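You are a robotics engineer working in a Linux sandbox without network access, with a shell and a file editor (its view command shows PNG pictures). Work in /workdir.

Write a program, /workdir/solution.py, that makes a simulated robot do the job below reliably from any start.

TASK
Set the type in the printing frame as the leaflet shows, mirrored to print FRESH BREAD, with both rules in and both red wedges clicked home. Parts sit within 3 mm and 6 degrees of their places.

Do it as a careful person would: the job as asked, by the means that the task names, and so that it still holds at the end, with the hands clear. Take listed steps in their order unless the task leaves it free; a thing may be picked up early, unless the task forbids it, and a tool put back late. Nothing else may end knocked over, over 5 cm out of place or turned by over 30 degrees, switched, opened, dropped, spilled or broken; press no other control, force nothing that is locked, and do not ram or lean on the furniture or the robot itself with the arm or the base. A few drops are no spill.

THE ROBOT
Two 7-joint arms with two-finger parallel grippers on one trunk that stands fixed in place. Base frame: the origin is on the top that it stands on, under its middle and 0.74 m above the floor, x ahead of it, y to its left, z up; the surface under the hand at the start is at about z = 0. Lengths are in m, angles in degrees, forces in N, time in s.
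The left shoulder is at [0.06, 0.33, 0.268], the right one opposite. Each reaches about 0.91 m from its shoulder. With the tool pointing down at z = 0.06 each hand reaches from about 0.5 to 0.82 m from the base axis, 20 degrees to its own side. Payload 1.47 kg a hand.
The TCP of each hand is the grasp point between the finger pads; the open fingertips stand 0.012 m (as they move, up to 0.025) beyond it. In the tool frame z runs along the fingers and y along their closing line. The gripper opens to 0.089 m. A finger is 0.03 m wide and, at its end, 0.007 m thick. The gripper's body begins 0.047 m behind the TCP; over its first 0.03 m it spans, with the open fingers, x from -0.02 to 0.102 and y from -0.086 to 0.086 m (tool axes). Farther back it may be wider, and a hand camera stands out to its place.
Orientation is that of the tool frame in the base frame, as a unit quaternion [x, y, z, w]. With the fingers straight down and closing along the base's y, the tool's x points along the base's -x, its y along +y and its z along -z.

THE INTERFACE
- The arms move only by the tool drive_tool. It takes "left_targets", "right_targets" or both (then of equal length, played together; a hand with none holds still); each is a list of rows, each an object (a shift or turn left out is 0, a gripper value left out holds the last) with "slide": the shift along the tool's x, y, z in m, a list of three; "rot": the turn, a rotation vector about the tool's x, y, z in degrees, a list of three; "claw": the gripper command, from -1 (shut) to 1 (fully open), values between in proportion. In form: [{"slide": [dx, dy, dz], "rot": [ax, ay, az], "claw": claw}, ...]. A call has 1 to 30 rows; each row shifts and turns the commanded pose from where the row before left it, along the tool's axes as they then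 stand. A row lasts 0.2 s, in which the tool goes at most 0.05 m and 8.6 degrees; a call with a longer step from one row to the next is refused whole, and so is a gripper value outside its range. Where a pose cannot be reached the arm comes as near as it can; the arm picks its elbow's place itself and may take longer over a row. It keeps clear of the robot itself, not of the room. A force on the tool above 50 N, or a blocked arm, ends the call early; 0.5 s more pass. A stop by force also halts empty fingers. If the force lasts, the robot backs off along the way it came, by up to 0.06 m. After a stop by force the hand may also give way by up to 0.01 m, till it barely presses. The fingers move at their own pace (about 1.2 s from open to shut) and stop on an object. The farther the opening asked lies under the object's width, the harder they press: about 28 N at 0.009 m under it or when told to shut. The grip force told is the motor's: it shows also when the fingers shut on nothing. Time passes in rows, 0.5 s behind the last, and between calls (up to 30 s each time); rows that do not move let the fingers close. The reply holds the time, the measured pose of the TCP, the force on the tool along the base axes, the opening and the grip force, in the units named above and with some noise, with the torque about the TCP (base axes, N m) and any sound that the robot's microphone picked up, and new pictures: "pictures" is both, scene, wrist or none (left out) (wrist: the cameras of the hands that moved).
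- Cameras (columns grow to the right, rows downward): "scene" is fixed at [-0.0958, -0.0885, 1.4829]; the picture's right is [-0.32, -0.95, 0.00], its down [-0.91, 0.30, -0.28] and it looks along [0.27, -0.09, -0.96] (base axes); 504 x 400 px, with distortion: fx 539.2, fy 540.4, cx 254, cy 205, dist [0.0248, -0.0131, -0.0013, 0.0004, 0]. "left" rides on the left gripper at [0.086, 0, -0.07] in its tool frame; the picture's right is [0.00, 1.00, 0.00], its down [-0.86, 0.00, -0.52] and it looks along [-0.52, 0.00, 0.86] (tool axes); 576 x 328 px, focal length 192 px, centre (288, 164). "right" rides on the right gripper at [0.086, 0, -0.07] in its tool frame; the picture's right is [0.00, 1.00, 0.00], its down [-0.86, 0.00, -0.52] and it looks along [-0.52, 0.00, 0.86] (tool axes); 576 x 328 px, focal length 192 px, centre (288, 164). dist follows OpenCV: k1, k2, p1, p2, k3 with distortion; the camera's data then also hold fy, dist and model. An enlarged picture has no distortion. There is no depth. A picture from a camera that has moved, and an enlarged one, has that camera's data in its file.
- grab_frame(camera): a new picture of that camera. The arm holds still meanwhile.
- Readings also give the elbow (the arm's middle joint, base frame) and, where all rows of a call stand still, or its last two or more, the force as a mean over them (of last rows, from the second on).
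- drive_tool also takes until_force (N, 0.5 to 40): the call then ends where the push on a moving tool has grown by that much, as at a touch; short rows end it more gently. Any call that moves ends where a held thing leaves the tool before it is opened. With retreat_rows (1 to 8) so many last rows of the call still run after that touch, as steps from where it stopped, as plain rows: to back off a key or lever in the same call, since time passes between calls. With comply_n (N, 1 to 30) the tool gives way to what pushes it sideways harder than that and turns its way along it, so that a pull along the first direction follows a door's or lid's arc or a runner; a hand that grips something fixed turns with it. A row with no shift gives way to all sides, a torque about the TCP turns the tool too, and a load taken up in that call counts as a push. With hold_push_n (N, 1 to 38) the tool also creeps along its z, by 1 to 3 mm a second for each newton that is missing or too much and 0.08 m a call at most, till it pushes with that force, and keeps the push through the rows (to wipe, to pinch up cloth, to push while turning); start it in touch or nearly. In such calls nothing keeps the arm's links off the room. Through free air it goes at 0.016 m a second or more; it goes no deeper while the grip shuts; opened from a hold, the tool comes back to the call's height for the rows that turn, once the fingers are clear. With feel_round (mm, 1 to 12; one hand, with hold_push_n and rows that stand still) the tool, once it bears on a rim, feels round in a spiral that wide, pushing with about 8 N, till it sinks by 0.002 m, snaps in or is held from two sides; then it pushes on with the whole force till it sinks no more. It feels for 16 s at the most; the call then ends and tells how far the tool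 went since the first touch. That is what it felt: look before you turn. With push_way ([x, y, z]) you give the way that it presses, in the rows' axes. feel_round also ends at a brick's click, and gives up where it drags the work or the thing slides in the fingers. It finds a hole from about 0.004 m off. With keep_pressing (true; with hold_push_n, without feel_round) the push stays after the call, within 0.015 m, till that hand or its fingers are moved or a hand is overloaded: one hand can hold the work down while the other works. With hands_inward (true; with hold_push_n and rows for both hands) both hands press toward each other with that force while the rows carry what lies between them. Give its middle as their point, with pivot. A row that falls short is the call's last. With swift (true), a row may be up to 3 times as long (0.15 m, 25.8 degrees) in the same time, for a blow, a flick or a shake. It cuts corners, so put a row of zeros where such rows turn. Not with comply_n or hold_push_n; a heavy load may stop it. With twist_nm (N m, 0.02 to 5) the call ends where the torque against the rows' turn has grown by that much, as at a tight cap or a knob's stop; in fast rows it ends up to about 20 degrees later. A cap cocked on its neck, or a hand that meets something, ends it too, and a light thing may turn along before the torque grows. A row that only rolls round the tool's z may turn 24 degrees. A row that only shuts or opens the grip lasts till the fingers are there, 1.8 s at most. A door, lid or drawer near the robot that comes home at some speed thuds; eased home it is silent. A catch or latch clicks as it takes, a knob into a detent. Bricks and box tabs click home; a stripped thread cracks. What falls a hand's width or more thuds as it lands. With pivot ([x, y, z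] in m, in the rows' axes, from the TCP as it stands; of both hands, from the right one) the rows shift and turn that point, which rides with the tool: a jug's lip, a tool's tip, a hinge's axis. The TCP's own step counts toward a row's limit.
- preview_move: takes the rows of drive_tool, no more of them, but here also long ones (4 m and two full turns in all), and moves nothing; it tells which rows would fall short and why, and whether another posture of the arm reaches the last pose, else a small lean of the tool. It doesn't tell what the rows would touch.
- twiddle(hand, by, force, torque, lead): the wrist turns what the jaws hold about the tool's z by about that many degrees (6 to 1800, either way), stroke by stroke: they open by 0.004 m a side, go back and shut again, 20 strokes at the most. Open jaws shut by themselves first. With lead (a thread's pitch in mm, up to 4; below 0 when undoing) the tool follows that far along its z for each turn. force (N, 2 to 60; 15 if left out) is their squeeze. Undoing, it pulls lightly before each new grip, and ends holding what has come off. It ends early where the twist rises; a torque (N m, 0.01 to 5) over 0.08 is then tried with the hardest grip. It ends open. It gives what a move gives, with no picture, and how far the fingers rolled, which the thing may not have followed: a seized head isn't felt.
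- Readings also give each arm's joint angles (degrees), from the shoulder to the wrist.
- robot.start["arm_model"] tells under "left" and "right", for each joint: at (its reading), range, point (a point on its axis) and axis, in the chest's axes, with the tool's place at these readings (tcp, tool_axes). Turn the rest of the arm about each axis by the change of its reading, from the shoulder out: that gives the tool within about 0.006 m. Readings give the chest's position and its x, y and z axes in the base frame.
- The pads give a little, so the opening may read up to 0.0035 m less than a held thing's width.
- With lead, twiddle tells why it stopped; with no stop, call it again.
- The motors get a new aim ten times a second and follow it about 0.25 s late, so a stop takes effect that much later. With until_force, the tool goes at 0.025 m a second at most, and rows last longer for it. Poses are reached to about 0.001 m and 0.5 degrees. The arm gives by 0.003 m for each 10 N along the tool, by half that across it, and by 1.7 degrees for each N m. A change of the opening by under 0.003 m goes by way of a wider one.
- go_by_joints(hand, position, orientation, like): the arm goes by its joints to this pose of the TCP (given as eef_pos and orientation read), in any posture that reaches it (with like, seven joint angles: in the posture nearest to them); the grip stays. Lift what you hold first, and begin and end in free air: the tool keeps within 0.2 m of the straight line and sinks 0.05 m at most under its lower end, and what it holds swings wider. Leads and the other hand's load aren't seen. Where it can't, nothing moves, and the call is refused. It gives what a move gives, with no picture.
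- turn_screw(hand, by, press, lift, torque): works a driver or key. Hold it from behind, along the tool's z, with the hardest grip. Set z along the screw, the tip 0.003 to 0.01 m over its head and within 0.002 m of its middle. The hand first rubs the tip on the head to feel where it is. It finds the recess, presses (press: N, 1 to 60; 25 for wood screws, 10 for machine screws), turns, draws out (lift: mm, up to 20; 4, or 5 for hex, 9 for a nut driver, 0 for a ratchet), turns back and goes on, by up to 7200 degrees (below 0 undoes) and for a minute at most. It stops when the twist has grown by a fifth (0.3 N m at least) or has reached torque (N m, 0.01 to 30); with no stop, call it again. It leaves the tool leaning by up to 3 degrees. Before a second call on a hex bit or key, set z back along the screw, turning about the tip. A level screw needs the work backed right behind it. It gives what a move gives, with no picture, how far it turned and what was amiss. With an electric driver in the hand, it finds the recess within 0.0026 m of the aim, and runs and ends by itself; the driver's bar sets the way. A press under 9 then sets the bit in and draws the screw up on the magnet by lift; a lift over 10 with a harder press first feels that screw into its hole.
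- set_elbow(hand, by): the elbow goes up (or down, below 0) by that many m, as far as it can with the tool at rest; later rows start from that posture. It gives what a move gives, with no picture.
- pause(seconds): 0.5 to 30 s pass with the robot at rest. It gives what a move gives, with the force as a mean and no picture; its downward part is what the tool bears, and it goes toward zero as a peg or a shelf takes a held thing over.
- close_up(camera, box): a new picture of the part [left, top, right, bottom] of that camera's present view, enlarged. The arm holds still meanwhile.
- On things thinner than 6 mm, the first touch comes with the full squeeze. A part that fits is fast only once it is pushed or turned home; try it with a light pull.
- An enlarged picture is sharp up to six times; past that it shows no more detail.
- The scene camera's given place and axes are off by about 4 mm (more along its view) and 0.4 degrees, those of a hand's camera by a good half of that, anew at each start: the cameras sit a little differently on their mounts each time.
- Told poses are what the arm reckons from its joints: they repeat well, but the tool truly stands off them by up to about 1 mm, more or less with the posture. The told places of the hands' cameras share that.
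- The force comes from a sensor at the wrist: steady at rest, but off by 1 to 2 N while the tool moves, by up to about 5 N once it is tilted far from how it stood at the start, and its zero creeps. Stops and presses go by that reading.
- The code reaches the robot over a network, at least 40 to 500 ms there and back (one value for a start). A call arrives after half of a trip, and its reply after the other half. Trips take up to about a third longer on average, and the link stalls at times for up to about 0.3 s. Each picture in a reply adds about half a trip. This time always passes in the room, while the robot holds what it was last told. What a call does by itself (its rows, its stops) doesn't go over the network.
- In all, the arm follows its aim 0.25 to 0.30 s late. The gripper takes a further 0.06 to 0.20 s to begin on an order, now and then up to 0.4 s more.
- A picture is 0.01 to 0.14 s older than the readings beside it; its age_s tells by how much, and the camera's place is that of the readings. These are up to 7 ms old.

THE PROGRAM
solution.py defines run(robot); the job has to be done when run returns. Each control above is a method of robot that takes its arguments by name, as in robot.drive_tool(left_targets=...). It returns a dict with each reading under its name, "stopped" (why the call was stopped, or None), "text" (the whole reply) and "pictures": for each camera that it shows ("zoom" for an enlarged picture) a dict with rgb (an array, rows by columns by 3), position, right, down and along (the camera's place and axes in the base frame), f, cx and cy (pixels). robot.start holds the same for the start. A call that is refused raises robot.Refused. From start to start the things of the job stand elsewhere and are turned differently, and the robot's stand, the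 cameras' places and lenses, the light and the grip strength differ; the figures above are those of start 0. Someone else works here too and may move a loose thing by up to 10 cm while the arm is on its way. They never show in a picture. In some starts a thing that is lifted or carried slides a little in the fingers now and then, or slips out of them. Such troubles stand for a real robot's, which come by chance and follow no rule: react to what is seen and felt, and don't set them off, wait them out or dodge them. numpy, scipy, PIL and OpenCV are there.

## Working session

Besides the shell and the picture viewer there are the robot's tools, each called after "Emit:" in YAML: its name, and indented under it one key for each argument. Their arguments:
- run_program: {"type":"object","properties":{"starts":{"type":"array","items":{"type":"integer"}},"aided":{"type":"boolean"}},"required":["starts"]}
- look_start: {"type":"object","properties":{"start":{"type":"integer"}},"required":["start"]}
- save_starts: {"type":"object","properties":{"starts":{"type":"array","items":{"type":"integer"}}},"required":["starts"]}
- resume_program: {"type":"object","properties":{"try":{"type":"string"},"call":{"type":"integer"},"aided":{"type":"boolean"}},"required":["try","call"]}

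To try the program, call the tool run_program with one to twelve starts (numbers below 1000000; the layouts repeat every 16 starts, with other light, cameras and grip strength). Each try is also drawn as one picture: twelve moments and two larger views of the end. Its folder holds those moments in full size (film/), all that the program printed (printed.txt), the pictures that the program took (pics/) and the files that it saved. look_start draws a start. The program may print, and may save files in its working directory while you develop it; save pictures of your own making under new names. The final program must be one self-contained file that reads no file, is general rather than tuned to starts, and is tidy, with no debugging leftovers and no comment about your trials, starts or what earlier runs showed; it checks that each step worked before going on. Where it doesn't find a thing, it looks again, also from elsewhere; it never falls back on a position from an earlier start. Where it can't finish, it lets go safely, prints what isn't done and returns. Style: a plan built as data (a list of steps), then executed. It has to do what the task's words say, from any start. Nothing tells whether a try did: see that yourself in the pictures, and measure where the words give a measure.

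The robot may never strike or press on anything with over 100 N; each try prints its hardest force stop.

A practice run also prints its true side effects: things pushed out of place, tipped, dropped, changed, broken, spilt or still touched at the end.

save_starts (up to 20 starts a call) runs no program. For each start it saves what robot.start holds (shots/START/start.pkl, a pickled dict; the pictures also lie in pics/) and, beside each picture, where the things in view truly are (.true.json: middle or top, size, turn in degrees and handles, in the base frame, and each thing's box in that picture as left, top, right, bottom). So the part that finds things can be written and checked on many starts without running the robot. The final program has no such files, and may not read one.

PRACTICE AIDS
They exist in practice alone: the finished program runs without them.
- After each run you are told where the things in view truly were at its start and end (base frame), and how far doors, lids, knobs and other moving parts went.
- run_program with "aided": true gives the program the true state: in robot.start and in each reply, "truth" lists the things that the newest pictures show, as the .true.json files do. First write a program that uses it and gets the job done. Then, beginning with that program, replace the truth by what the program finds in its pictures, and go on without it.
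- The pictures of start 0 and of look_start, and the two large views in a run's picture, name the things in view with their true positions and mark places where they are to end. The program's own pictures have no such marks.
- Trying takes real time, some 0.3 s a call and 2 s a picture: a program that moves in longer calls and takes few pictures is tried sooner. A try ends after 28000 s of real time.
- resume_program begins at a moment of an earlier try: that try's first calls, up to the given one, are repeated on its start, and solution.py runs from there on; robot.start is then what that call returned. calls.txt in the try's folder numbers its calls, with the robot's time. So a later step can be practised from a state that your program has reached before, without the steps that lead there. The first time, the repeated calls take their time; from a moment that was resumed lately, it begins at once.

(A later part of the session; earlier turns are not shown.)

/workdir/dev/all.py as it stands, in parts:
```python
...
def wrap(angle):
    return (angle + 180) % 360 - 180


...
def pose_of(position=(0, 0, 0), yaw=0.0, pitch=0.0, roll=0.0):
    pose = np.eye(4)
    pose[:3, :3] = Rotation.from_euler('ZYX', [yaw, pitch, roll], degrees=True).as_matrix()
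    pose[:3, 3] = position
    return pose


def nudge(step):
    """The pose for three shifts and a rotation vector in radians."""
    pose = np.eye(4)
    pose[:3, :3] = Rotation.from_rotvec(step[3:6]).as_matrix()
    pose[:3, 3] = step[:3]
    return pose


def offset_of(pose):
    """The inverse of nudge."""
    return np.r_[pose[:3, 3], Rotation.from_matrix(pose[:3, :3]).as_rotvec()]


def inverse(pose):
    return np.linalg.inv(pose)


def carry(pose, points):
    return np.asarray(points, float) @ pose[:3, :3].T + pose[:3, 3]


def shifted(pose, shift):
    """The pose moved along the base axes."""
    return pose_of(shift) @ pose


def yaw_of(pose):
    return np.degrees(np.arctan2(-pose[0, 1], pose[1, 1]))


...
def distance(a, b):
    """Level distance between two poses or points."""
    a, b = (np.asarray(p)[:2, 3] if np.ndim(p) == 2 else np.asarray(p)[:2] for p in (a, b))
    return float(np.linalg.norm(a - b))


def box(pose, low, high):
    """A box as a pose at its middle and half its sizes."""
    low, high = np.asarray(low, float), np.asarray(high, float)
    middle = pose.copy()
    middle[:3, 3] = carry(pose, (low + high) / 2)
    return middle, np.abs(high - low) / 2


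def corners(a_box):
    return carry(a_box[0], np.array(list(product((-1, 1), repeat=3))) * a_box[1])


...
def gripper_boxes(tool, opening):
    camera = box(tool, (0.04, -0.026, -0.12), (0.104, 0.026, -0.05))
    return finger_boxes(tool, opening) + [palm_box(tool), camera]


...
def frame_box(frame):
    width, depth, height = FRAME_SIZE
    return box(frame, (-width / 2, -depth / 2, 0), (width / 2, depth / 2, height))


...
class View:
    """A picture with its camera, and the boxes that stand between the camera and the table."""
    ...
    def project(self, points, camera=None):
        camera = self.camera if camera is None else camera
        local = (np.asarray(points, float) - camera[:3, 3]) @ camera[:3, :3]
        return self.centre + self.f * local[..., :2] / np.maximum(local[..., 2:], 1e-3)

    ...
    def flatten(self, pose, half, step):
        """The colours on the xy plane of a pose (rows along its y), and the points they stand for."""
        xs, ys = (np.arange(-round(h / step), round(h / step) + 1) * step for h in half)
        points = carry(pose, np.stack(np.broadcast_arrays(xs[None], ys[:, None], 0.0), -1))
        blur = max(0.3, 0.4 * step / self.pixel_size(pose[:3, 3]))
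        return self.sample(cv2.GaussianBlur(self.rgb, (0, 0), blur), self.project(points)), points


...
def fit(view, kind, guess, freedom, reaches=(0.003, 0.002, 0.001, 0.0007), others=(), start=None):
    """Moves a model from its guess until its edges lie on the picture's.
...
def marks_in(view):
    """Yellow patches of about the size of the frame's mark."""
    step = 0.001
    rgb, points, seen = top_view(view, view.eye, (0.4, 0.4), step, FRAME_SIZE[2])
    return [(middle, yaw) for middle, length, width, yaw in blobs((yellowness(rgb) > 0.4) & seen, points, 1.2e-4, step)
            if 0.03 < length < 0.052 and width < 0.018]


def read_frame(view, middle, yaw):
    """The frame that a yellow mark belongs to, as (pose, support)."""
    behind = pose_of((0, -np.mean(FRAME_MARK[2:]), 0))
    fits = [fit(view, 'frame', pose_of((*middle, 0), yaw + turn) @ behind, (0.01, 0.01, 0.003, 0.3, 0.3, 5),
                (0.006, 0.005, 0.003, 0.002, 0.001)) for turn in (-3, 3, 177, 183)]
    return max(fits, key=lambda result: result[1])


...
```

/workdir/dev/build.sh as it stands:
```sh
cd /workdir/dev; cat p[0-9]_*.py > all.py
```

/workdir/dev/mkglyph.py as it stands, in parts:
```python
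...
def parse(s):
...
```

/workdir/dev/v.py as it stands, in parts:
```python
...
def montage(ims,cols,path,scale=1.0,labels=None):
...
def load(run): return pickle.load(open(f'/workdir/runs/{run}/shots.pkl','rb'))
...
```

View /tmp/a.png

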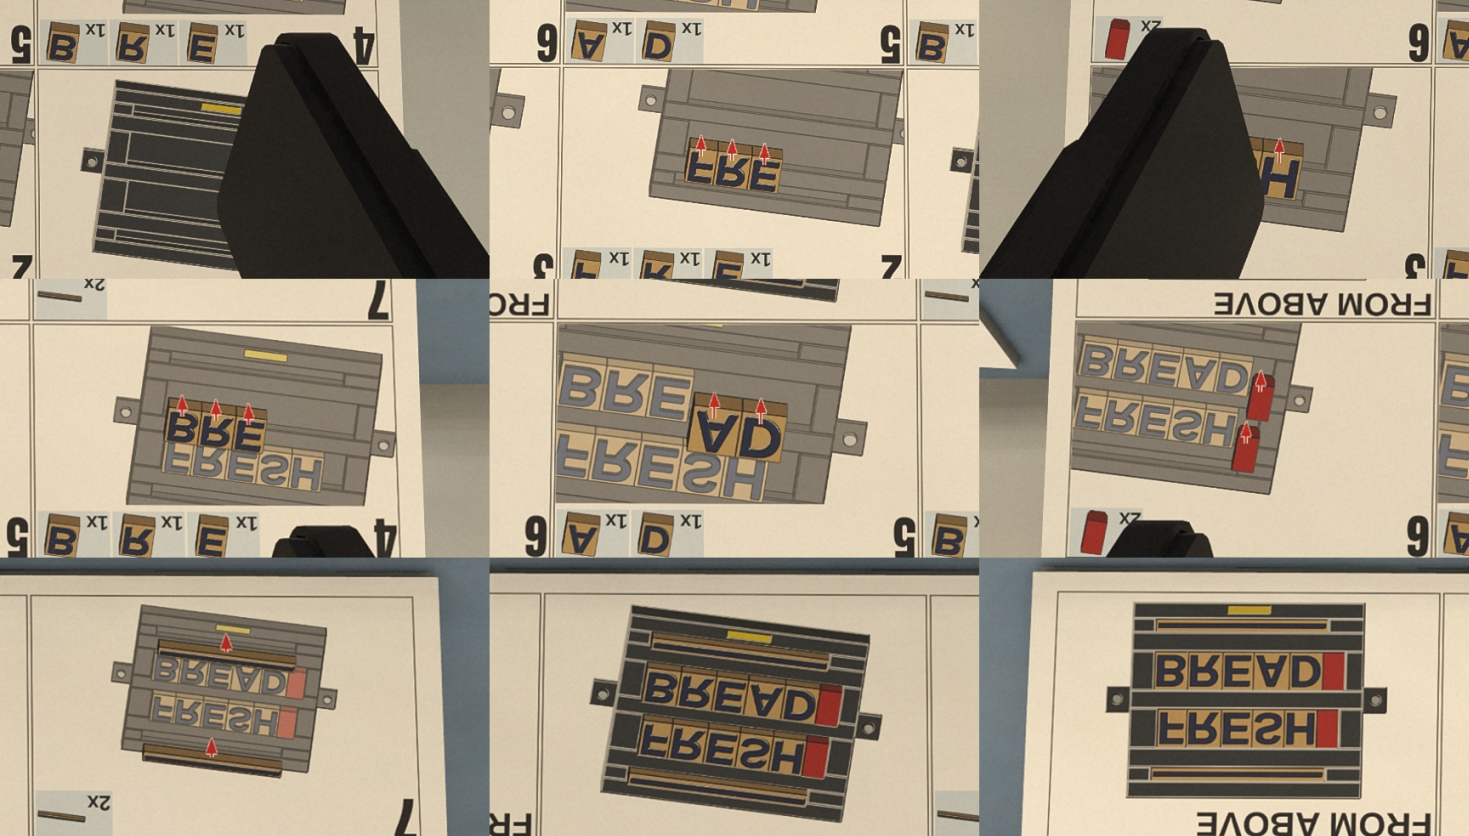

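View /tmp/b.png

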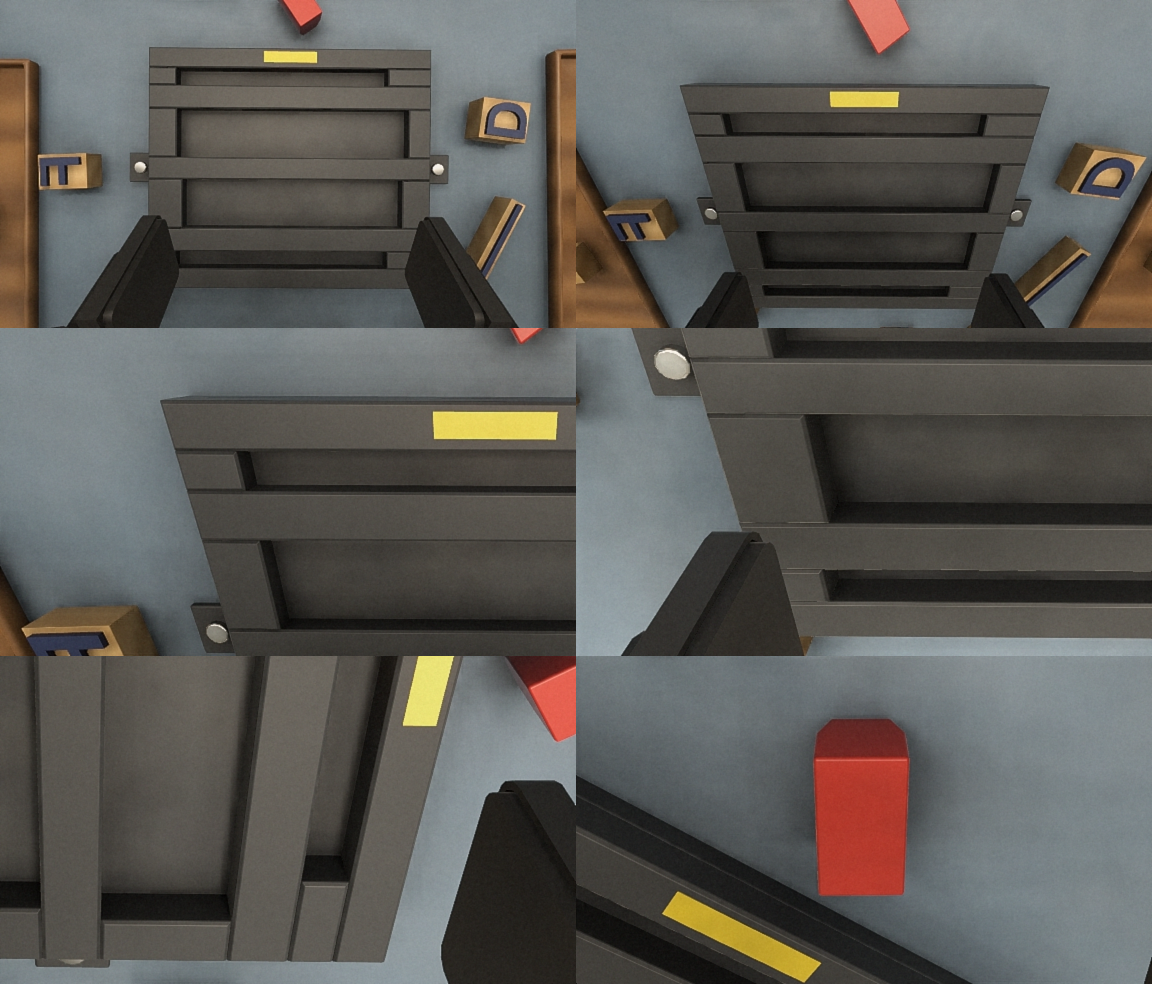

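```bash
cd /workdir/dev; python3 -c "
import pickle,numpy as np,json
s=pickle.load(open('../shots/0/start.pkl','rb'))
print(s.keys())
m=s['arm_model']; print(m.keys()); print(m['left'])
for i in range(16):
    s=pickle.load(open(f'../shots/{i}/start.pkl','rb'))
    p=s['pictures']
    d=json.load(open(f'../shots/{i}/pics/000_scene.true.json'))
    th=d if isinstance(d,list) else d['things']
    print(i,s['chest position'],np.round(p['scene']['position'],2),round(p['scene']['f']),round(p['left']['f'],1),round(p['right']['f'],1),p['left'].get('dist'),min(t['foot_top_z'][0] for t in th),np.round(s['left_eef_pos'],2),np.round(s['right_eef_pos'],2), round(s['left_joint angles'][6]),round(s['right_joint angles'][6]))
print(p['left'].keys())
"
```

```text
dict_keys(['stopped', 'text', 'clock', 'left_eef_pos', 'left_orientation', 'left_contact_force', 'left_torque', 'left_grip_width', 'left_gripper_force', 'left_joint angles', 'left_elbow', 'right_eef_pos', 'right_orientation', 'right_contact_force', 'right_torque', 'right_grip_width', 'right_gripper_force', 'right_joint angles', 'right_elbow', 'chest position', 'chest axes', 'pictures', 'arm_model'])
dict_keys(['left', 'right'])
{'at': [44.32, 5.42, 5.72, 98.94, -0.54, 75.71, -129.83], 'range': [[-175.0, 175.0], [-116.0, 118.0], [-175.0, 175.0], [-3.0, 181.0], [-175.0, 175.0], [-95.0, 178.0], [-175.0, 175.0]], 'point': [[0.06, 0.33, 0.0], [0.06, 0.33, 0.0], [0.0798, 0.3107, 0.2917], [0.1133, 0.2706, 0.2868], [0.3388, 0.0016, 0.2771], [0.3388, 0.0016, 0.2771], [0.3875, -0.0567, 0.1801]], 'axis': [[0.0, 0.0, -1.0], [0.6987, 0.7154, 0.0], [-0.0675, 0.0659, -0.9955], [0.7662, 0.6426, -0.0094], [-0.6208, 0.7439, 0.2475], [0.7677, 0.6408, -0.0004], [0.0007, -0.0003, 1.0]], 'slides': [False, False, False, False, False, False, False],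 'tcp': [0.3874, -0.0567, 0.0303], 'tool_axes': [[-1.0, -0.0005, 0.0007], [-0.0005, 1.0, 0.0003], [-0.0007, 0.0003, -1.0]]}
0 [-0.0001, 0.0001, 0.268] [-0.1  -0.09  1.48] 539 191.5 191.5 None 0.0 [ 0.39 -0.06  0.3 ] [ 0.07 -0.73  0.35] -130 93
1 [-0.0001, -0.0001, 0.2679] [-0.13  1.3   0.57] 539 191.5 191.5 None 0.0 [0.39 0.36 0.33] [ 0.39 -0.04  0.3 ] -156 -140
2 [-0.0, 0.0001, 0.2678] [-0.18  0.27  0.9 ] 387 191.5 191.5 None 0.0 [ 0.46 -0.04  0.22] [ 0.37 -0.47  0.35] -135 142
3 [0.0001, -0.0001, 0.2681] [-0.06 -0.16  1.44] 539 191.5 191.5 None 0.0 [0.41 0.34 0.27] [ 0.38 -0.11  0.3 ] -149 -139
4 [-0.0001, 0.0, 0.268] [-0.02 -0.01  1.15] 462 191.5 191.5 None 0.0 [0.51 0.02 0.31] [ 0.24 -0.69  0.26] -141 111
5 [-0.0, 0.0001, 0.2679] [ 0.09 -0.06  1.07] 404 191.5 191.5 None 0.0 [ 0.46 -0.05  0.26] [ 0.38 -0.46  0.29] -134 144
6 [-0.0001, 0.0001, 0.2681] [-0.06  0.02  1.1 ] 465 191.5 191.5 None 0.0 [0.46 0.01 0.35] [ 0.43 -0.42  0.3 ] -141 152
7 [0.0001, -0.0002, 0.2683] [-0.   -0.15  1.17] 436 191.5 191.5 None 0.0 [0.49 0.02 0.33] [ 0.43 -0.34  0.31] -142 -157
8 [0.0001, 0.0, 0.2681] [-0.12 -0.42  1.  ] 484 191.5 191.5 None 0.0 [0.46 0.02 0.28] [ 0.48 -0.32  0.25] -141 -155
9 [0.0001, -0.0, 0.2682] [ 0.03 -0.27  1.15] 439 191.5 191.5 None 0.0 [ 0.53 -0.01  0.26] [ 0.5  -0.38  0.25] -139 -160
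10 [0.0001, -0.0001, 0.268] [-0.11 -0.02  1.13] 490 191.5 191.5 None 0.0 [0.43 0.18 0.27] [ 0.37 -0.14  0.35] -154 -139
11 [-0.0001, 0.0, 0.2679] [-0.03 -0.19  1.17] 414 191.5 191.5 None 0.0 [ 0.46 -0.05  0.22] [ 0.07 -0.73  0.29] -134 93
12 [0.0001, 0.0, 0.268] [-0.02  0.22  1.07] 400 191.5 191.5 None 0.0 [0.44 0.13 0.27] [ 0.36 -0.16  0.34] -151 -139
13 [0.0002, -0.0, 0.2678] [-0.23 -1.    0.41] 539 191.5 191.5 None 0.0 [0.39 0.04 0.33] [ 0.26 -0.68  0.3 ] -140 114
14 [0.0001, -0.0001, 0.2678] [0.09 0.13 1.08] 475 191.5 191.5 None 0.0 [0.55 0.05 0.26] [ 0.46 -0.46  0.26] -144 153
15 [0.0001, -0.0001, 0.268] [-0.19 -0.24  1.55] 539 191.5 191.5 None 0.0 [ 0.39 -0.04  0.31] [ 0.07 -0.73  0.34] -131 92
dict_keys(['position', 'right', 'down', 'along', 'f', 'cx', 'cy', 'age_s', 'rgb'])
```

```bash
cd /workdir/dev; cat > p4_arm.py <<'EOF'


# ---------------------------------------------------------------- the arms

DOWN = np.diag([-1.0, 1.0, -1.0, 1.0])      # the tool pointing down, closing along y
WIDEST = 0.0888
BEARING, RADIUS, HEIGHT, TWIST = range(4)   # the first entries of a stance; three of lean follow


class Trouble(Exception):
    """Something did not go as it should."""


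def gap_between(a, b):
    """How far two poses lie apart, in m and in degrees."""
    step = offset_of(inverse(a) @ b)
    return float(np.linalg.norm(step[:3])), float(np.degrees(np.linalg.norm(step[3:])))


def rows_along(poses, stride, turn=8.0):
    """The rows of drive_tool that lead straight from each pose to the next."""
    rows = []
    for a, b in zip(poses, poses[1:]):
        length, angle = gap_between(a, b)
        count = int(max(1, np.ceil(length / stride), np.ceil(angle / turn)))
        between = [nudge(offset_of(inverse(a) @ b) * i / count) for i in range(count + 1)]
        steps = [offset_of(inverse(p) @ q) for p, q in zip(between, between[1:])]
        rows += [{'slide': step[:3].tolist(), 'rot': np.degrees(step[3:]).tolist()} for step in steps]
    return rows


class Arm:
    """One arm with its readings, its moves and its camera."""

    def __init__(self, robot, side):
        self.robot, self.side = robot, side
        self.sign = 1 if side == 'left' else -1
        self.shoulder = np.array(robot.start['arm_model'][side]['point'][0][:2])
        self.note(robot.start)
        self.plain = robot.start['pictures'][side]
        self.camera = inverse(self.tool) @ View(self.plain).told
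        self.mount = np.eye(4)

    def note(self, reply):
        self.reply = reply
        self.tool = pose_of(reply[self.side + '_eef_pos'])
        self.tool[:3, :3] = Rotation.from_quat(reply[self.side + '_orientation']).as_matrix()
        self.opening = reply[self.side + '_grip_width']
        self.roll = self.sign * reply[self.side + '_joint angles'][6]

    def stance(self, tool=None):
        """A tool pose as bearing and radius from the shoulder, height, twist against the bearing, and lean."""
        near = self.roll if tool is None else 0.0
        tool = self.tool if tool is None else tool
        x, y = tool[:2, 3] - self.shoulder
        bearing, yaw = np.degrees(np.arctan2(y, x)), yaw_of(tool)
        lean = offset_of(inverse(pose_of(yaw=yaw) @ DOWN) @ tool)[3:]
        return np.r_[bearing, np.hypot(x, y), tool[2, 3], near + wrap(yaw - bearing - 180 - near), np.degrees(lean)]

    def tool_at(self, stance):
        bearing, radius, height, twist, *lean = stance
        spot = carry(pose_of((*self.shoulder, height), bearing), (radius, 0, 0))
        return pose_of(spot, bearing + 180 + twist) @ DOWN @ nudge(np.r_[0, 0, 0, np.radians(lean)])

    def swing(self, stances, stride=0.04, turn=7.5):
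        """The tool poses on the way through some stances, the first left out."""
        poses = []
        for a, b in zip(stances, stances[1:]):
            change = b - a
            length = np.linalg.norm([np.radians(change[BEARING]) * max(a[RADIUS], b[RADIUS]), *change[1:3]])
            angle = np.linalg.norm([change[BEARING] + change[TWIST], *change[4:]])
            count = int(np.ceil(max(length / stride, angle / turn, abs(change[TWIST]) / (1.5 * turn))))
            poses += [self.tool_at(a + change * (i + 1) / count) for i in range(count)]
        return poses

    def drive(self, rows, **options):
        """Plays rows; tells whether they ran to their end."""
        for first in range(0, len(rows), 30):
            self.note(self.robot.drive_tool(**{self.side + '_targets': rows[first:first + 30]}, **options))
            if self.reply['stopped']:
                return False
        return True

    def follow(self, poses, stride=0.048, **options):
        return self.drive(rows_along([self.tool, *poses], stride), **options)

    def settle(self, tool):
        """Takes out what is left of the way to a pose close by."""
        for _ in range(3):
            length, angle = gap_between(self.tool, tool)
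            if length < 0.00025 and angle < 0.15:
                break
            self.follow([tool], 0.004)

    def reaches(self, poses):
        """Whether the arm could go through these poses from where it is."""
        keep = np.unique(np.linspace(0, len(poses) - 1, 30).round().astype(int))
        rows = rows_along([self.tool] + [poses[i] for i in keep], 4.0, 180.0)
        try:
            return 'short' not in self.robot.preview_move(**{self.side + '_targets': rows})['text']
        except self.robot.Refused:
            return False

    def open_to(self, opening):
        self.drive([{'claw': float(np.clip(2 * opening / WIDEST - 1, -1, 1))}])

    def look(self, points, screens=()):
        """An enlarged picture of the part of the camera's view that holds these points."""
        size = np.array(self.plain['rgb'].shape[1::-1])
        pixels = np.clip(View(self.plain).project(points, self.tool @ self.camera @ self.mount), 0, size)
        span = size * np.clip((np.ptp(pixels, axis=0) / size).max(), 1 / 6, 1)
        low = np.clip((pixels.min(0) + pixels.max(0) - span) / 2, 0, size - span)
        return self.enlarge(np.r_[low, low + span], screens)

    def enlarge(self, window, screens=()):
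        reply = self.robot.close_up(camera=self.side, box=[int(round(edge)) for edge in window])
        return View(reply['pictures']['zoom'], self.mount, gripper_boxes(self.tool, self.opening)[:-1] + list(screens))
EOF
cat > e5.py <<'EOF'


import pickle
def run(robot):
    arms = {s: Arm(robot, s) for s in ('left', 'right')}
    shots = {}
    def keep(name, arm, view):
        shots[name] = dict(rgb=view.rgb.astype(np.uint8), position=view.told[:3, 3], right=view.told[:3, 0], down=view.told[:3, 1], along=view.told[:3, 2],
                           f=view.f, cx=view.centre[0] + .5, cy=view.centre[1] + .5, tool=arm.tool.copy(), opening=arm.opening, side=arm.side)
    def go(arm, stance, high=True):
        a = arm.stance(); b = np.array(stance, float)
        via = [a.copy(), b.copy()]
        if high:
            for v in via: v[HEIGHT] = 0.32
        ok = arm.follow(arm.swing([a, *via, b] if high else [a, b]))
        if not ok: print('stop', arm.reply['stopped'])
    for arm in sorted(arms.values(), key=lambda a: -abs(a.tool[1, 3])):
        go(arm, [arm.sign * 55, 0.36, 0.32, 0, 0, 15, 0])
    best = (None, 0)
    for arm in arms.values():
        go(arm, [-arm.sign * 50, 0.38, 0.32, 0, 0, 15, 0])
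        view = arm.enlarge([0, 0, 576, 328])
        for m in marks_in(view):
            r = read_frame(view, *m)
            if r[1] > best[1]: best = r
        go(arm, [arm.sign * 55, 0.36, 0.32, 0, 0, 15, 0])
    frame = best[0]
    print('frame', frame[:3, 3], yaw_of(frame), best[1])
    frame = pose_of((*frame[:2, 3], 0), yaw_of(frame))
    shots['frame'] = frame
    arm = max(arms.values(), key=lambda a: distance(a.shoulder, frame))
    first = True
    for turn in (0, 90, 180, 270):
        for pitch, h in ((0, 0.13), (20, 0.12)):
            tool = pose_of(yaw=yaw_of(frame) + turn) @ DOWN @ pose_of(pitch=pitch)
            cam = tool @ arm.camera
            ray = cam[:3, 2] - 0.12 * cam[:3, 1]
            eye = frame[:3, 3] + [0, 0, 0.02] + ray * ((h + 0.07) / ray[2])
            tool[:3, 3] = eye - cam[:3, 3]
            st = arm.stance(tool)
            print(turn, pitch, np.round(st, 2))
            if abs(st[TWIST]) > 165 or tool[0, 3] > frame[0, 3] + 0.09: continue
            go(arm, st, first); first = False
            arm.settle(tool)
            print('  err', gap_between(arm.tool, tool))
            keep('all|%d|%d' % (turn, pitch), arm, arm.look(corners(frame_box(frame))))
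            for i, (sx, sy) in enumerate(product((-1, 1), repeat=2)):
                keep('q%d|%d|%d' % (i, turn, pitch), arm, arm.look(corners(box(frame, (sx * 0.02, sy * 0.0, 0), (sx * 0.11, sy * 0.094, 0.02)))))
    arm.open_to(0)
    flip = min((0, 180), key=lambda f: abs(arm.stance(frame @ pose_of(yaw=f) @ DOWN)[TWIST]))
    for name, spot in (('floor', (0, 0.027)), ('top', (0, 0)), ('floor2', (0, -0.027)), ('top2', (0.097, 0.027)), ('table', (0, 0.112))):
        tool = frame @ pose_of((*spot, 0.06), flip) @ DOWN
        go(arm, arm.stance(shifted(tool, (0, 0, 0.02))), False)
        arm.follow([tool]); arm.settle(tool)
        low = shifted(tool, (0, 0, -0.045))
        arm.follow([low], 0.001, until_force=3)
        arm.note(robot.pause(seconds=0.5))
        print(name, arm.tool[:3, 3], arm.reply[arm.side + '_contact_force'], arm.opening)
        arm.follow([shifted(tool, (0, 0, 0.02))])
    pickle.dump(shots, open('shots.pkl', 'wb'))
EOF
sh build.sh; cat all.py e5.py > ../solution.py; python3 -c "import ast;ast.parse(open('/workdir/solution.py').read())"
```

```text
(no output)
```

Emit:
run_program:
  starts: [3,7]

```text
start 3: the program ran to its end; ended at 179 s after 126 calls; force stops 0; side effects: none; picture: runs/008_start3/film.png
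truly, at the start (base frame, m): letter f block middle [0.313, 0.028, 0.012], turned -178.0 degrees; letter r block middle [0.39, -0.133, 0.016], turned 114.0 degrees; letter e block middle [0.418, 0.078, 0.012], turned 51.0 degrees; letter s block middle [0.464, 0.236, 0.012], turned 179.0 degrees; letter h block middle [0.097, -0.118, 0.012], turned -134.0 degrees; letter b block middle [0.47, -0.303, 0.012], turned -153.0 degrees; letter r block middle [0.265, -0.169, 0.016], turned -169.0 degrees; letter e block middle [0.434, 0.585, 0.016], turned 111.0 degrees; letter a block middle [0.238, 0.508, 0.016], turned -105.0 degrees; letter d block middle [0.272, 0.364, 0.012], turned -7.0 degrees; line rule middle [0.405, 0.339, 0.012], turned 153.0 degrees; line rule middle [0.142, 0.083, 0.012], turned 77.0 degrees; locking wedge middle [0.202, -0.279, 0.011], turned -74.0 degrees; locking wedge middle [0.182, 0.206, 0.011], turned -56.0 degrees; letter p block middle [0.355, -0.053, 0.016], turned -173.0 degrees; letter k block middle [0.342, 0.461, 0.016], turned -87.0 degrees
truly, at the end (base frame, m): letter f block middle [0.313, 0.028, 0.012], turned -178.0 degrees; letter r block middle [0.39, -0.133, 0.016], turned 114.0 degrees; letter e block middle [0.418, 0.078, 0.012], turned 51.0 degrees; letter s block middle [0.464, 0.236, 0.012], turned 179.0 degrees; letter h block middle [0.097, -0.118, 0.012], turned -134.0 degrees; letter b block middle [0.47, -0.303, 0.012], turned -153.0 degrees; letter e block middle [0.434, 0.585, 0.016], turned 111.0 degrees; letter a block middle [0.238, 0.508, 0.016], turned -105.0 degrees; letter d block middle [0.272, 0.364, 0.012], turned -7.0 degrees; line rule middle [0.405, 0.339, 0.012], turned 153.0 degrees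; line rule middle [0.142, 0.083, 0.012], turned 77.0 degrees; locking wedge middle [0.182, 0.206, 0.011], turned -56.0 degrees; leaflet middle [0.649, 0.2, 0.133], turned -90.0 degrees; letter p block middle [0.355, -0.053, 0.016], turned -173.0 degrees; letter k block middle [0.342, 0.461, 0.016], turned -87.0 degrees; letter o block middle [0.261, 0.604, 0.016], turned -89.0 degrees
frame [0.3086425  0.19558586 0.00471023] -90.01307251656694 0.9552845528455285
0 0 [64.92  0.59  0.15 25.07  0.    0.    0.  ]
  err (0.00028639196084720073, 0.49075361470445644)
0 20 [62.82  0.54  0.12 27.17  0.   20.   -0.  ]
  err (0.0006073517141543406, 0.3087275890364465)
90 0 [ 65.1    0.58   0.15 114.88   0.     0.    -0.  ]
  err (0.000880603584605948, 0.24225532904250804)
90 20 [ 61.04   0.6    0.12 118.95   0.    20.     0.  ]
  err (0.0006637224712660709, 0.10785345871171788)
180 0 [ 6.4440e+01  5.8000e-01  1.5000e-01 -1.5445e+02  0.0000e+00  0.0000e+00
 -0.0000e+00]
  err (0.0004027891745872641, 0.18798608673584302)
180 20 [ 6.6310e+01  6.2000e-01  1.2000e-01 -1.5633e+02  0.0000e+00  2.0000e+01
 -0.0000e+00]
  err (0.0005634876664304425, 0.48394669067326423)
270 0 [ 64.27   0.58   0.15 -64.28   0.     0.    -0.  ]
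  err (0.0009315597137573704, 0.5309564208818116)
270 20 [ 68.55   0.57   0.12 -68.56   0.    20.     0.  ]
  err (0.001854610355568997, 0.3580405046765132)
floor [0.3355 0.1959 0.0318] [0.2, 0.2, 0.6] 0.0
top [0.3081 0.1958 0.0428] [0.1, -0.2, 0.7] 0.0
floor2 [0.2818 0.1951 0.0317] [0.5, -0.1, 0.5] 0.0
top2 [0.3358 0.0988 0.0426] [0.1, 0.4, 0.5] 0.0
table [0.4212 0.1959 0.0236] [0.6, 0.1, 0.5] 0.0

start 7: the program ran to its end; ended at 152 s after 124 calls; force stops 0; side effects: none; picture: runs/008_start7/film.png
truly, at the start (base frame, m): letter f block middle [0.42, -0.403, 0.016], turned -3.0 degrees; letter r block middle [0.324, -0.301, 0.016], turned -66.0 degrees; letter e block middle [0.123, -0.235, 0.012], turned -64.0 degrees; letter s block middle [0.448, 0.142, 0.012], turned -51.0 degrees; letter h block middle [0.455, -0.09, 0.012], turned 9.0 degrees; letter b block middle [0.262, -0.309, 0.016], turned 15.0 degrees; letter r block middle [0.111, -0.054, 0.012], turned -63.0 degrees; letter e block middle [0.405, 0.413, 0.016], turned 47.0 degrees; letter a block middle [0.166, 0.317, 0.012], turned 157.0 degrees; letter d block middle [0.077, 0.176, 0.012], turned 167.0 degrees; line rule middle [0.226, 0.159, 0.012], turned 3.0 degrees; line rule middle [0.323, -0.166, 0.012], turned -174.0 degrees; locking wedge middle [0.431, -0.492, 0.011], turned -24.0 degrees; locking wedge middle [0.489, -0.007, 0.011], turned 154.0 degrees; leaflet middle [0.663, -0.019, 0.133], turned -91.0 degrees; type tray middle [0.362, -0.318, 0.006], turned -90.0 degrees
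truly, at the end (base frame, m): letter f block middle [0.42, -0.403, 0.016], turned -3.0 degrees; letter r block middle [0.324, -0.301, 0.016], turned -66.0 degrees; letter e block middle [0.123, -0.235, 0.012], turned -64.0 degrees; letter s block middle [0.448, 0.142, 0.012], turned -51.0 degrees; letter h block middle [0.455, -0.09, 0.012], turned 9.0 degrees; letter b block middle [0.262, -0.309, 0.016], turned 15.0 degrees; letter r block middle [0.111, -0.054, 0.012], turned -63.0 degrees; letter e block middle [0.405, 0.413, 0.016], turned 47.0 degrees; letter a block middle [0.166, 0.317, 0.012], turned 157.0 degrees; letter d block middle [0.077, 0.176, 0.012], turned 167.0 degrees; line rule middle [0.226, 0.159, 0.012], turned 3.0 degrees; line rule middle [0.323, -0.166, 0.012], turned -174.0 degrees; locking wedge middle [0.431, -0.492, 0.011], turned -24.0 degrees; locking wedge middle [0.432, -0.002, 0.011], turned 155.0 degrees; leaflet middle [0.663, -0.019, 0.133], turned -91.0 degrees; letter p block middle [0.362, -0.246, 0.016], turned -173.0 degrees
frame [ 0.30535894 -0.00080743  0.00087616] -90.09580130245166 0.9515050167224081
0 0 [-53.09   0.41   0.15 142.99   0.     0.    -0.  ]
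  err (0.00054452750331783, 0.28003338189823707)
0 20 [-5.6690e+01  4.5000e-01  1.1000e-01  1.4659e+02  0.0000e+00  2.0000e+01
 -0.0000e+00]
  err (0.001434388938210714, 0.2194587819259817)
90 0 [ -53.84    0.41    0.15 -126.26    0.      0.     -0.  ]
  err (0.0009797213910352435, 0.33766031729621937)
90 20 [-4.8930e+01  4.4000e-01  1.1000e-01 -1.3117e+02  0.0000e+00  2.0000e+01
 -0.0000e+00]
  err (0.0009265028756108086, 0.4009889690052532)
180 0 [-53.78   0.41   0.15 -36.32   0.     0.    -0.  ]
  err (0.0005808354764260854, 0.28003338189822924)
180 20 [-49.59   0.38   0.11 -40.5    0.    20.    -0.  ]
  err (0.0006048917012829435, 0.2793698560910565)
270 0 [-53.04   0.41   0.15  52.94   0.     0.    -0.  ]
  err (0.00032157231059587747, 0.20988788933701377)
270 20 [-58.54   0.39   0.11  58.44   0.    20.    -0.  ]
  err (0.0006737116956233572, 0.48126094384192497)
floor [ 0.3317 -0.001   0.0321] [0.0, -0.3, 0.5] 0.0
top [ 0.3059 -0.0009  0.0432] [-0.2, -0.3, 0.3] 0.0
floor2 [ 0.279  -0.0003  0.0323] [-0.3, -0.3, -0.1] 0.0
top2 [ 0.3316 -0.098   0.0432] [-0.1, -0.1, 0.1] 0.0
table [ 0.4172 -0.0012  0.0448] [-0.3, -0.3, 0.3] 0.0
```

```bash
cd /workdir/dev; cat > e6.py <<'EOF'


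def run(robot):
    np.set_printoptions(precision=2, suppress=True, linewidth=200)
    arm = Arm(robot, 'right')
    left = Arm(robot, 'left')
    def go(arm, stance):
        a = arm.stance(); b = np.array(stance, float)
        arm.follow(arm.swing([a, b]))
    go(left, [55, 0.36, 0.32, 0, 0, 15, 0])
    def err(t):
        d = offset_of(inverse(t) @ arm.tool); return np.r_[d[:3] * 1000, np.degrees(d[3:])]
    for st in ([60, 0.55, 0.12, -60, 0, 0, 0], [10, 0.3, 0.1, 40, 0, 0, 0]):
        go(arm, st); t = arm.tool_at(st)
        print('arrive', err(t))
        for i in range(3):
            arm.note(robot.pause(seconds=0.5)); print('pause', err(t))
        for i in range(2):
            v = arm.enlarge([0, 0, 576, 328]); d = offset_of(inverse(t @ arm.camera) @ v.told); print('cam', d[:3] * 1000, np.degrees(d[3:]))
        for i in range(4):
            arm.follow([t], 0.004); print('fix', err(t))
        for i in range(2):
            arm.drive([{}]); print('zero', err(t))
        for s in (0.0005, 0.0005, 0.0005, -0.0005, -0.0005, -0.0005, 0.002, -0.002):
            arm.drive([{'slide': [s, 0, 0]}]); print('x', s, err(t))
        for s in (0.3, 0.3, -0.3, -0.3):
            arm.drive([{'rot': [0, 0, s]}]); print('rz', s, err(t))
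        for s in (0.01, -0.01, 0.01):
            arm.drive([{'slide': [0, 0, s / 3]}] * 3); print('z', s, err(t))
EOF
cat all.py e6.py > ../solution.py
```

```text
(no output)
```

Emit:
run_program:
  starts: [3]

```text
start 3: the program ran to its end; ended at 67 s after 56 calls; force stops 0; side effects: none; picture: runs/009_start3/film.png
truly, at the start (base frame, m): letter f block middle [0.313, 0.028, 0.012], turned -178.0 degrees; letter r block middle [0.39, -0.133, 0.016], turned 114.0 degrees; letter e block middle [0.418, 0.078, 0.012], turned 51.0 degrees; letter s block middle [0.464, 0.236, 0.012], turned 179.0 degrees; letter h block middle [0.097, -0.118, 0.012], turned -134.0 degrees; letter b block middle [0.47, -0.303, 0.012], turned -153.0 degrees; letter r block middle [0.265, -0.169, 0.016], turned -169.0 degrees; letter e block middle [0.434, 0.585, 0.016], turned 111.0 degrees; letter a block middle [0.238, 0.508, 0.016], turned -105.0 degrees; letter d block middle [0.272, 0.364, 0.012], turned -7.0 degrees; line rule middle [0.405, 0.339, 0.012], turned 153.0 degrees; line rule middle [0.142, 0.083, 0.012], turned 77.0 degrees; locking wedge middle [0.202, -0.279, 0.011], turned -74.0 degrees; locking wedge middle [0.182, 0.206, 0.011], turned -56.0 degrees; letter p block middle [0.355, -0.053, 0.016], turned -173.0 degrees; letter k block middle [0.342, 0.461, 0.016], turned -87.0 degrees
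truly, at the end (base frame, m): letter f block middle [0.313, 0.028, 0.012], turned -178.0 degrees; letter r block middle [0.39, -0.133, 0.016], turned 114.0 degrees; letter e block middle [0.418, 0.078, 0.012], turned 51.0 degrees; letter s block middle [0.464, 0.236, 0.012], turned 179.0 degrees; letter h block middle [0.097, -0.118, 0.012], turned -134.0 degrees; letter b block middle [0.47, -0.303, 0.012], turned -153.0 degrees; letter r block middle [0.265, -0.169, 0.016], turned -169.0 degrees; letter e block middle [0.434, 0.585, 0.016], turned 111.0 degrees; letter a block middle [0.238, 0.508, 0.016], turned -105.0 degrees; letter d block middle [0.272, 0.364, 0.012], turned -7.0 degrees; line rule middle [0.405, 0.339, 0.012], turned 153.0 degrees; line rule middle [0.142, 0.083, 0.012], turned 77.0 degrees; locking wedge middle [0.202, -0.279, 0.011], turned -74.0 degrees; locking wedge middle [0.182, 0.206, 0.011], turned -56.0 degrees; type tray middle [0.355, -0.125, 0.006], turned -90.0 degrees; letter p block middle [0.355, -0.053, 0.016], turned -173.0 degrees
arrive [ 0.3  -0.59 -0.8   0.    0.11 -0.  ]
pause [-0.1   0.01 -0.1   0.    0.11 -0.23]
pause [-0.1  -0.09 -0.1   0.    0.11 -0.23]
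pause [-0.1  -0.09 -0.1   0.    0.11 -0.23]
cam [-0.14 -0.44 -0.35] [ 0.03 -0.03 -0.19]
cam [-0.14 -0.44 -0.35] [ 0.03 -0.03 -0.19]
fix [-0.1  -0.09 -0.1   0.    0.11  0.46]
fix [-0.2  -0.09  0.    0.    0.11 -0.23]
fix [ 0.6   0.71 -0.2   0.11 -0.57 -0.23]
fix [0.2  0.01 0.   0.   0.11 0.34]
zero [-0.1  -0.19  0.1   0.    0.11  0.34]
zero [-0.1  -0.19  0.1   0.    0.11  0.34]
x 0.0005 [-0.   -0.19  0.1   0.    0.11  0.34]
x 0.0005 [ 0.8  -0.69  0.    0.    0.11  0.34]
x 0.0005 [1.3  0.31 0.   0.   0.11 0.34]
x -0.0005 [1.2  0.21 0.   0.   0.11 0.34]
x -0.0005 [ 0.6  -0.99  0.2   0.    0.11  0.34]
x -0.0005 [-0.4  -0.19  0.3   0.    0.11  0.34]
x 0.002 [ 2.2  -0.59 -0.3   0.    0.11  0.34]
x -0.002 [-0.4  -0.39  0.3   0.    0.11  0.34]
rz 0.3 [-0.1  -0.39  0.2   0.    0.11  0.34]
rz 0.3 [-0.1  -0.39  0.2   0.    0.11  0.8 ]
rz -0.3 [-0.2  -0.39  0.3   0.    0.11  0.34]
rz -0.3 [-0.2  -0.39  0.2   0.    0.11  0.34]
z 0.01 [-0.3  -0.19 10.    0.    0.11  0.34]
z -0.01 [ 0.4  -0.79 -0.4   0.    0.11  0.34]
z 0.01 [-0.   -0.29 10.    0.    0.11  0.34]
arrive [ 0.91  0.61 -1.1   0.01  0.26 -0.41]
pause [ 1.48  0.66 -1.2  -0.05  0.1  -0.31]
pause [ 1.41  0.59 -1.3  -0.05  0.1  -0.31]
pause [ 1.41  0.59 -1.2  -0.05  0.1  -0.31]
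cam [ 0.48 -1.17 -2.07] [ 0.12  0.04 -0.26]
cam [ 0.4  -1.17 -1.95] [ 0.12  0.04 -0.26]
fix [ 0.29  0.49  0.2  -0.1   0.21  0.31]
fix [-0.66 -0.02  0.2   0.15 -0.31 -0.31]
fix [ 0.21  0.55  0.5  -0.15  0.06  0.31]
fix [ 0.46 -0.7  -1.   -0.1   0.21 -0.31]
zero [ 0.45 -0.56 -0.9  -0.05  0.1  -0.31]
zero [ 0.53 -0.63 -0.9  -0.05  0.1  -0.31]
x 0.0005 [ 0.53 -0.63 -0.9  -0.05  0.1  -0.31]
x 0.0005 [ 0.53 -0.63 -0.9  -0.05  0.1  -0.31]
x 0.0005 [ 1.56 -0.32 -0.7  -0.05  0.1  -0.31]
x -0.0005 [ 1.49 -0.26 -0.7  -0.05  0.1  -0.31]
x -0.0005 [ 0.55 -0.91 -0.8  -0.1   0.21 -0.31]
x -0.0005 [ 0.61 -0.83 -0.8  -0.05  0.1  -0.31]
x 0.002 [ 1.63 -0.25 -0.7  -0.05  0.1  -0.31]
x -0.002 [ 0.03 -0.6  -0.8  -0.1   0.21 -0.31]
rz 0.3 [ 0.1  -0.66 -0.8  -0.1   0.21  0.2 ]
rz 0.3 [ 0.1  -0.66 -0.7  -0.1   0.21  0.2 ]
rz -0.3 [ 0.1  -0.66 -0.7  -0.1   0.21  0.2 ]
rz -0.3 [ 0.1  -0.66 -0.7  -0.1   0.21 -0.31]
z 0.01 [-0.45 -0.85  9.6  -0.05  0.1  -0.31]
z -0.01 [ 0.46 -0.7  -0.9  -0.1   0.21 -0.31]
z 0.01 [-0.58 -1.01  9.7   0.06  0.15 -0.16]
```

```bash
cd /workdir; cat runs/009_start3/printed.txt
```

```text
arrive [ 0.3  -0.59 -0.8   0.    0.11 -0.  ]
pause [-0.1   0.01 -0.1   0.    0.11 -0.23]
pause [-0.1  -0.09 -0.1   0.    0.11 -0.23]
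pause [-0.1  -0.09 -0.1   0.    0.11 -0.23]
cam [-0.14 -0.44 -0.35] [ 0.03 -0.03 -0.19]
cam [-0.14 -0.44 -0.35] [ 0.03 -0.03 -0.19]
fix [-0.1  -0.09 -0.1   0.    0.11  0.46]
fix [-0.2  -0.09  0.    0.    0.11 -0.23]
fix [ 0.6   0.71 -0.2   0.11 -0.57 -0.23]
fix [0.2  0.01 0.   0.   0.11 0.34]
zero [-0.1  -0.19  0.1   0.    0.11  0.34]
zero [-0.1  -0.19  0.1   0.    0.11  0.34]
x 0.0005 [-0.   -0.19  0.1   0.    0.11  0.34]
x 0.0005 [ 0.8  -0.69  0.    0.    0.11  0.34]
x 0.0005 [1.3  0.31 0.   0.   0.11 0.34]
x -0.0005 [1.2  0.21 0.   0.   0.11 0.34]
x -0.0005 [ 0.6  -0.99  0.2   0.    0.11  0.34]
x -0.0005 [-0.4  -0.19  0.3   0.    0.11  0.34]
x 0.002 [ 2.2  -0.59 -0.3   0.    0.11  0.34]
x -0.002 [-0.4  -0.39  0.3   0.    0.11  0.34]
rz 0.3 [-0.1  -0.39  0.2   0.    0.11  0.34]
rz 0.3 [-0.1  -0.39  0.2   0.    0.11  0.8 ]
rz -0.3 [-0.2  -0.39  0.3   0.    0.11  0.34]
rz -0.3 [-0.2  -0.39  0.2   0.    0.11  0.34]
z 0.01 [-0.3  -0.19 10.    0.    0.11  0.34]
z -0.01 [ 0.4  -0.79 -0.4   0.    0.11  0.34]
z 0.01 [-0.   -0.29 10.    0.    0.11  0.34]
arrive [ 0.91  0.61 -1.1   0.01  0.26 -0.41]
pause [ 1.48  0.66 -1.2  -0.05  0.1  -0.31]
pause [ 1.41  0.59 -1.3  -0.05  0.1  -0.31]
pause [ 1.41  0.59 -1.2  -0.05  0.1  -0.31]
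cam [ 0.48 -1.17 -2.07] [ 0.12  0.04 -0.26]
cam [ 0.4  -1.17 -1.95] [ 0.12  0.04 -0.26]
fix [ 0.29  0.49  0.2  -0.1   0.21  0.31]
fix [-0.66 -0.02  0.2   0.15 -0.31 -0.31]
fix [ 0.21  0.55  0.5  -0.15  0.06  0.31]
fix [ 0.46 -0.7  -1.   -0.1   0.21 -0.31]
zero [ 0.45 -0.56 -0.9  -0.05  0.1  -0.31]
zero [ 0.53 -0.63 -0.9  -0.05  0.1  -0.31]
x 0.0005 [ 0.53 -0.63 -0.9  -0.05  0.1  -0.31]
x 0.0005 [ 0.53 -0.63 -0.9  -0.05  0.1  -0.31]
x 0.0005 [ 1.56 -0.32 -0.7  -0.05  0.1  -0.31]
x -0.0005 [ 1.49 -0.26 -0.7  -0.05  0.1  -0.31]
x -0.0005 [ 0.55 -0.91 -0.8  -0.1   0.21 -0.31]
x -0.0005 [ 0.61 -0.83 -0.8  -0.05  0.1  -0.31]
x 0.002 [ 1.63 -0.25 -0.7  -0.05  0.1  -0.31]
x -0.002 [ 0.03 -0.6  -0.8  -0.1   0.21 -0.31]
rz 0.3 [ 0.1  -0.66 -0.8  -0.1   0.21  0.2 ]
rz 0.3 [ 0.1  -0.66 -0.7  -0.1   0.21  0.2 ]
rz -0.3 [ 0.1  -0.66 -0.7  -0.1   0.21  0.2 ]
rz -0.3 [ 0.1  -0.66 -0.7  -0.1   0.21 -0.31]
z 0.01 [-0.45 -0.85  9.6  -0.05  0.1  -0.31]
z -0.01 [ 0.46 -0.7  -0.9  -0.1   0.21 -0.31]
z 0.01 [-0.58 -1.01  9.7   0.06  0.15 -0.16]
```

```bash
cd /workdir/dev; sed -i 's/^FRAME_SIZE = .*/FRAME_SIZE = (0.214, 0.182, 0.019)/' p0_head.py; sh build.sh; cat > t4.py <<'EOF'
from all import *
import v
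np.set_printoptions(precision=2, suppress=True, linewidth=200)
for run in ('008_start3','008_start7'):
    s=v.load(run); frame=s['frame']
    ims=[];lab=[]
    for k,p in s.items():
        if k.startswith('all'):
            view=View(p,screens=gripper_boxes(p['tool'],p['opening'])[:-1])
            pose,sup=fit(view,'frame',frame,(0.01,0.01,0.006,1,1,3),(0.005,0.003,0.002,0.001,0.0007))
            d=offset_of(inverse(frame)@pose); print(k,round(p['f']),d[:3]*1000,np.degrees(d[3:]),round(sup,2))
            ims.append(view.flatten(pose@pose_of((0,0,0.019)),(0.125,0.1),0.0005)[0][::-1]); lab.append(k)
    v.montage(ims,4,'/tmp/%s.png'%run,0.75,lab)
s=v.load('008_start7')
v.montage([s[k]['rgb'] for k in ['q0|0|0','q3|0|0','q1|90|20','q2|270|20']],2,'/tmp/a.png',1.3)
EOF
python3 t4.py
```

```text
all|0|0 338 [-0.45  2.71  1.09] [-0.33 -0.08 -0.23] 0.68
all|0|20 284 [-5.74  2.51  1.84] [-0.45 -0.13 -0.24] 0.75
all|90|0 405 [-5.67 -1.9   1.29] [-0.1   0.04 -0.23] 0.64
all|90|20 336 [-5.52 -0.44  1.52] [-0.27  0.16 -0.26] 0.62
all|180|0 339 [-1.32  0.08  1.51] [-0.55 -0.09 -0.19] 0.73
all|180|20 284 [-2.77 -0.    1.9 ] [-0.22 -0.11 -0.2 ] 0.69
all|270|0 403 [-2.76  3.76  1.22] [-0.33 -0.36 -0.18] 0.69
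all|270|20 334 [-2.87  2.72  1.28] [-0.28 -0.26 -0.29] 0.62
all|0|0 339 [ 1.22  5.39 -0.89] [-0.06  0.01  0.  ] 0.73
all|0|20 284 [ 1.29  5.74 -1.6 ] [-0.25 -0.16 -0.02] 0.78
all|90|0 407 [-3.36  4.27 -1.54] [ 0.13 -0.22 -0.08] 0.69
all|90|20 334 [-3.2   4.38 -2.45] [-0.11 -0.03 -0.02] 0.68
all|180|0 338 [-2.41  0.43 -1.24] [-0.17 -0.13 -0.01] 0.73
all|180|20 286 [-2.27  0.16 -2.06] [-0.17 -0.07 -0.02] 0.76
all|270|0 407 [ 2.28  1.05 -1.31] [-0.31 -0.28  0.06] 0.65
all|270|20 334 [ 1.6   1.34 -2.53] [-0.34 -0.34 -0.  ] 0.74
```

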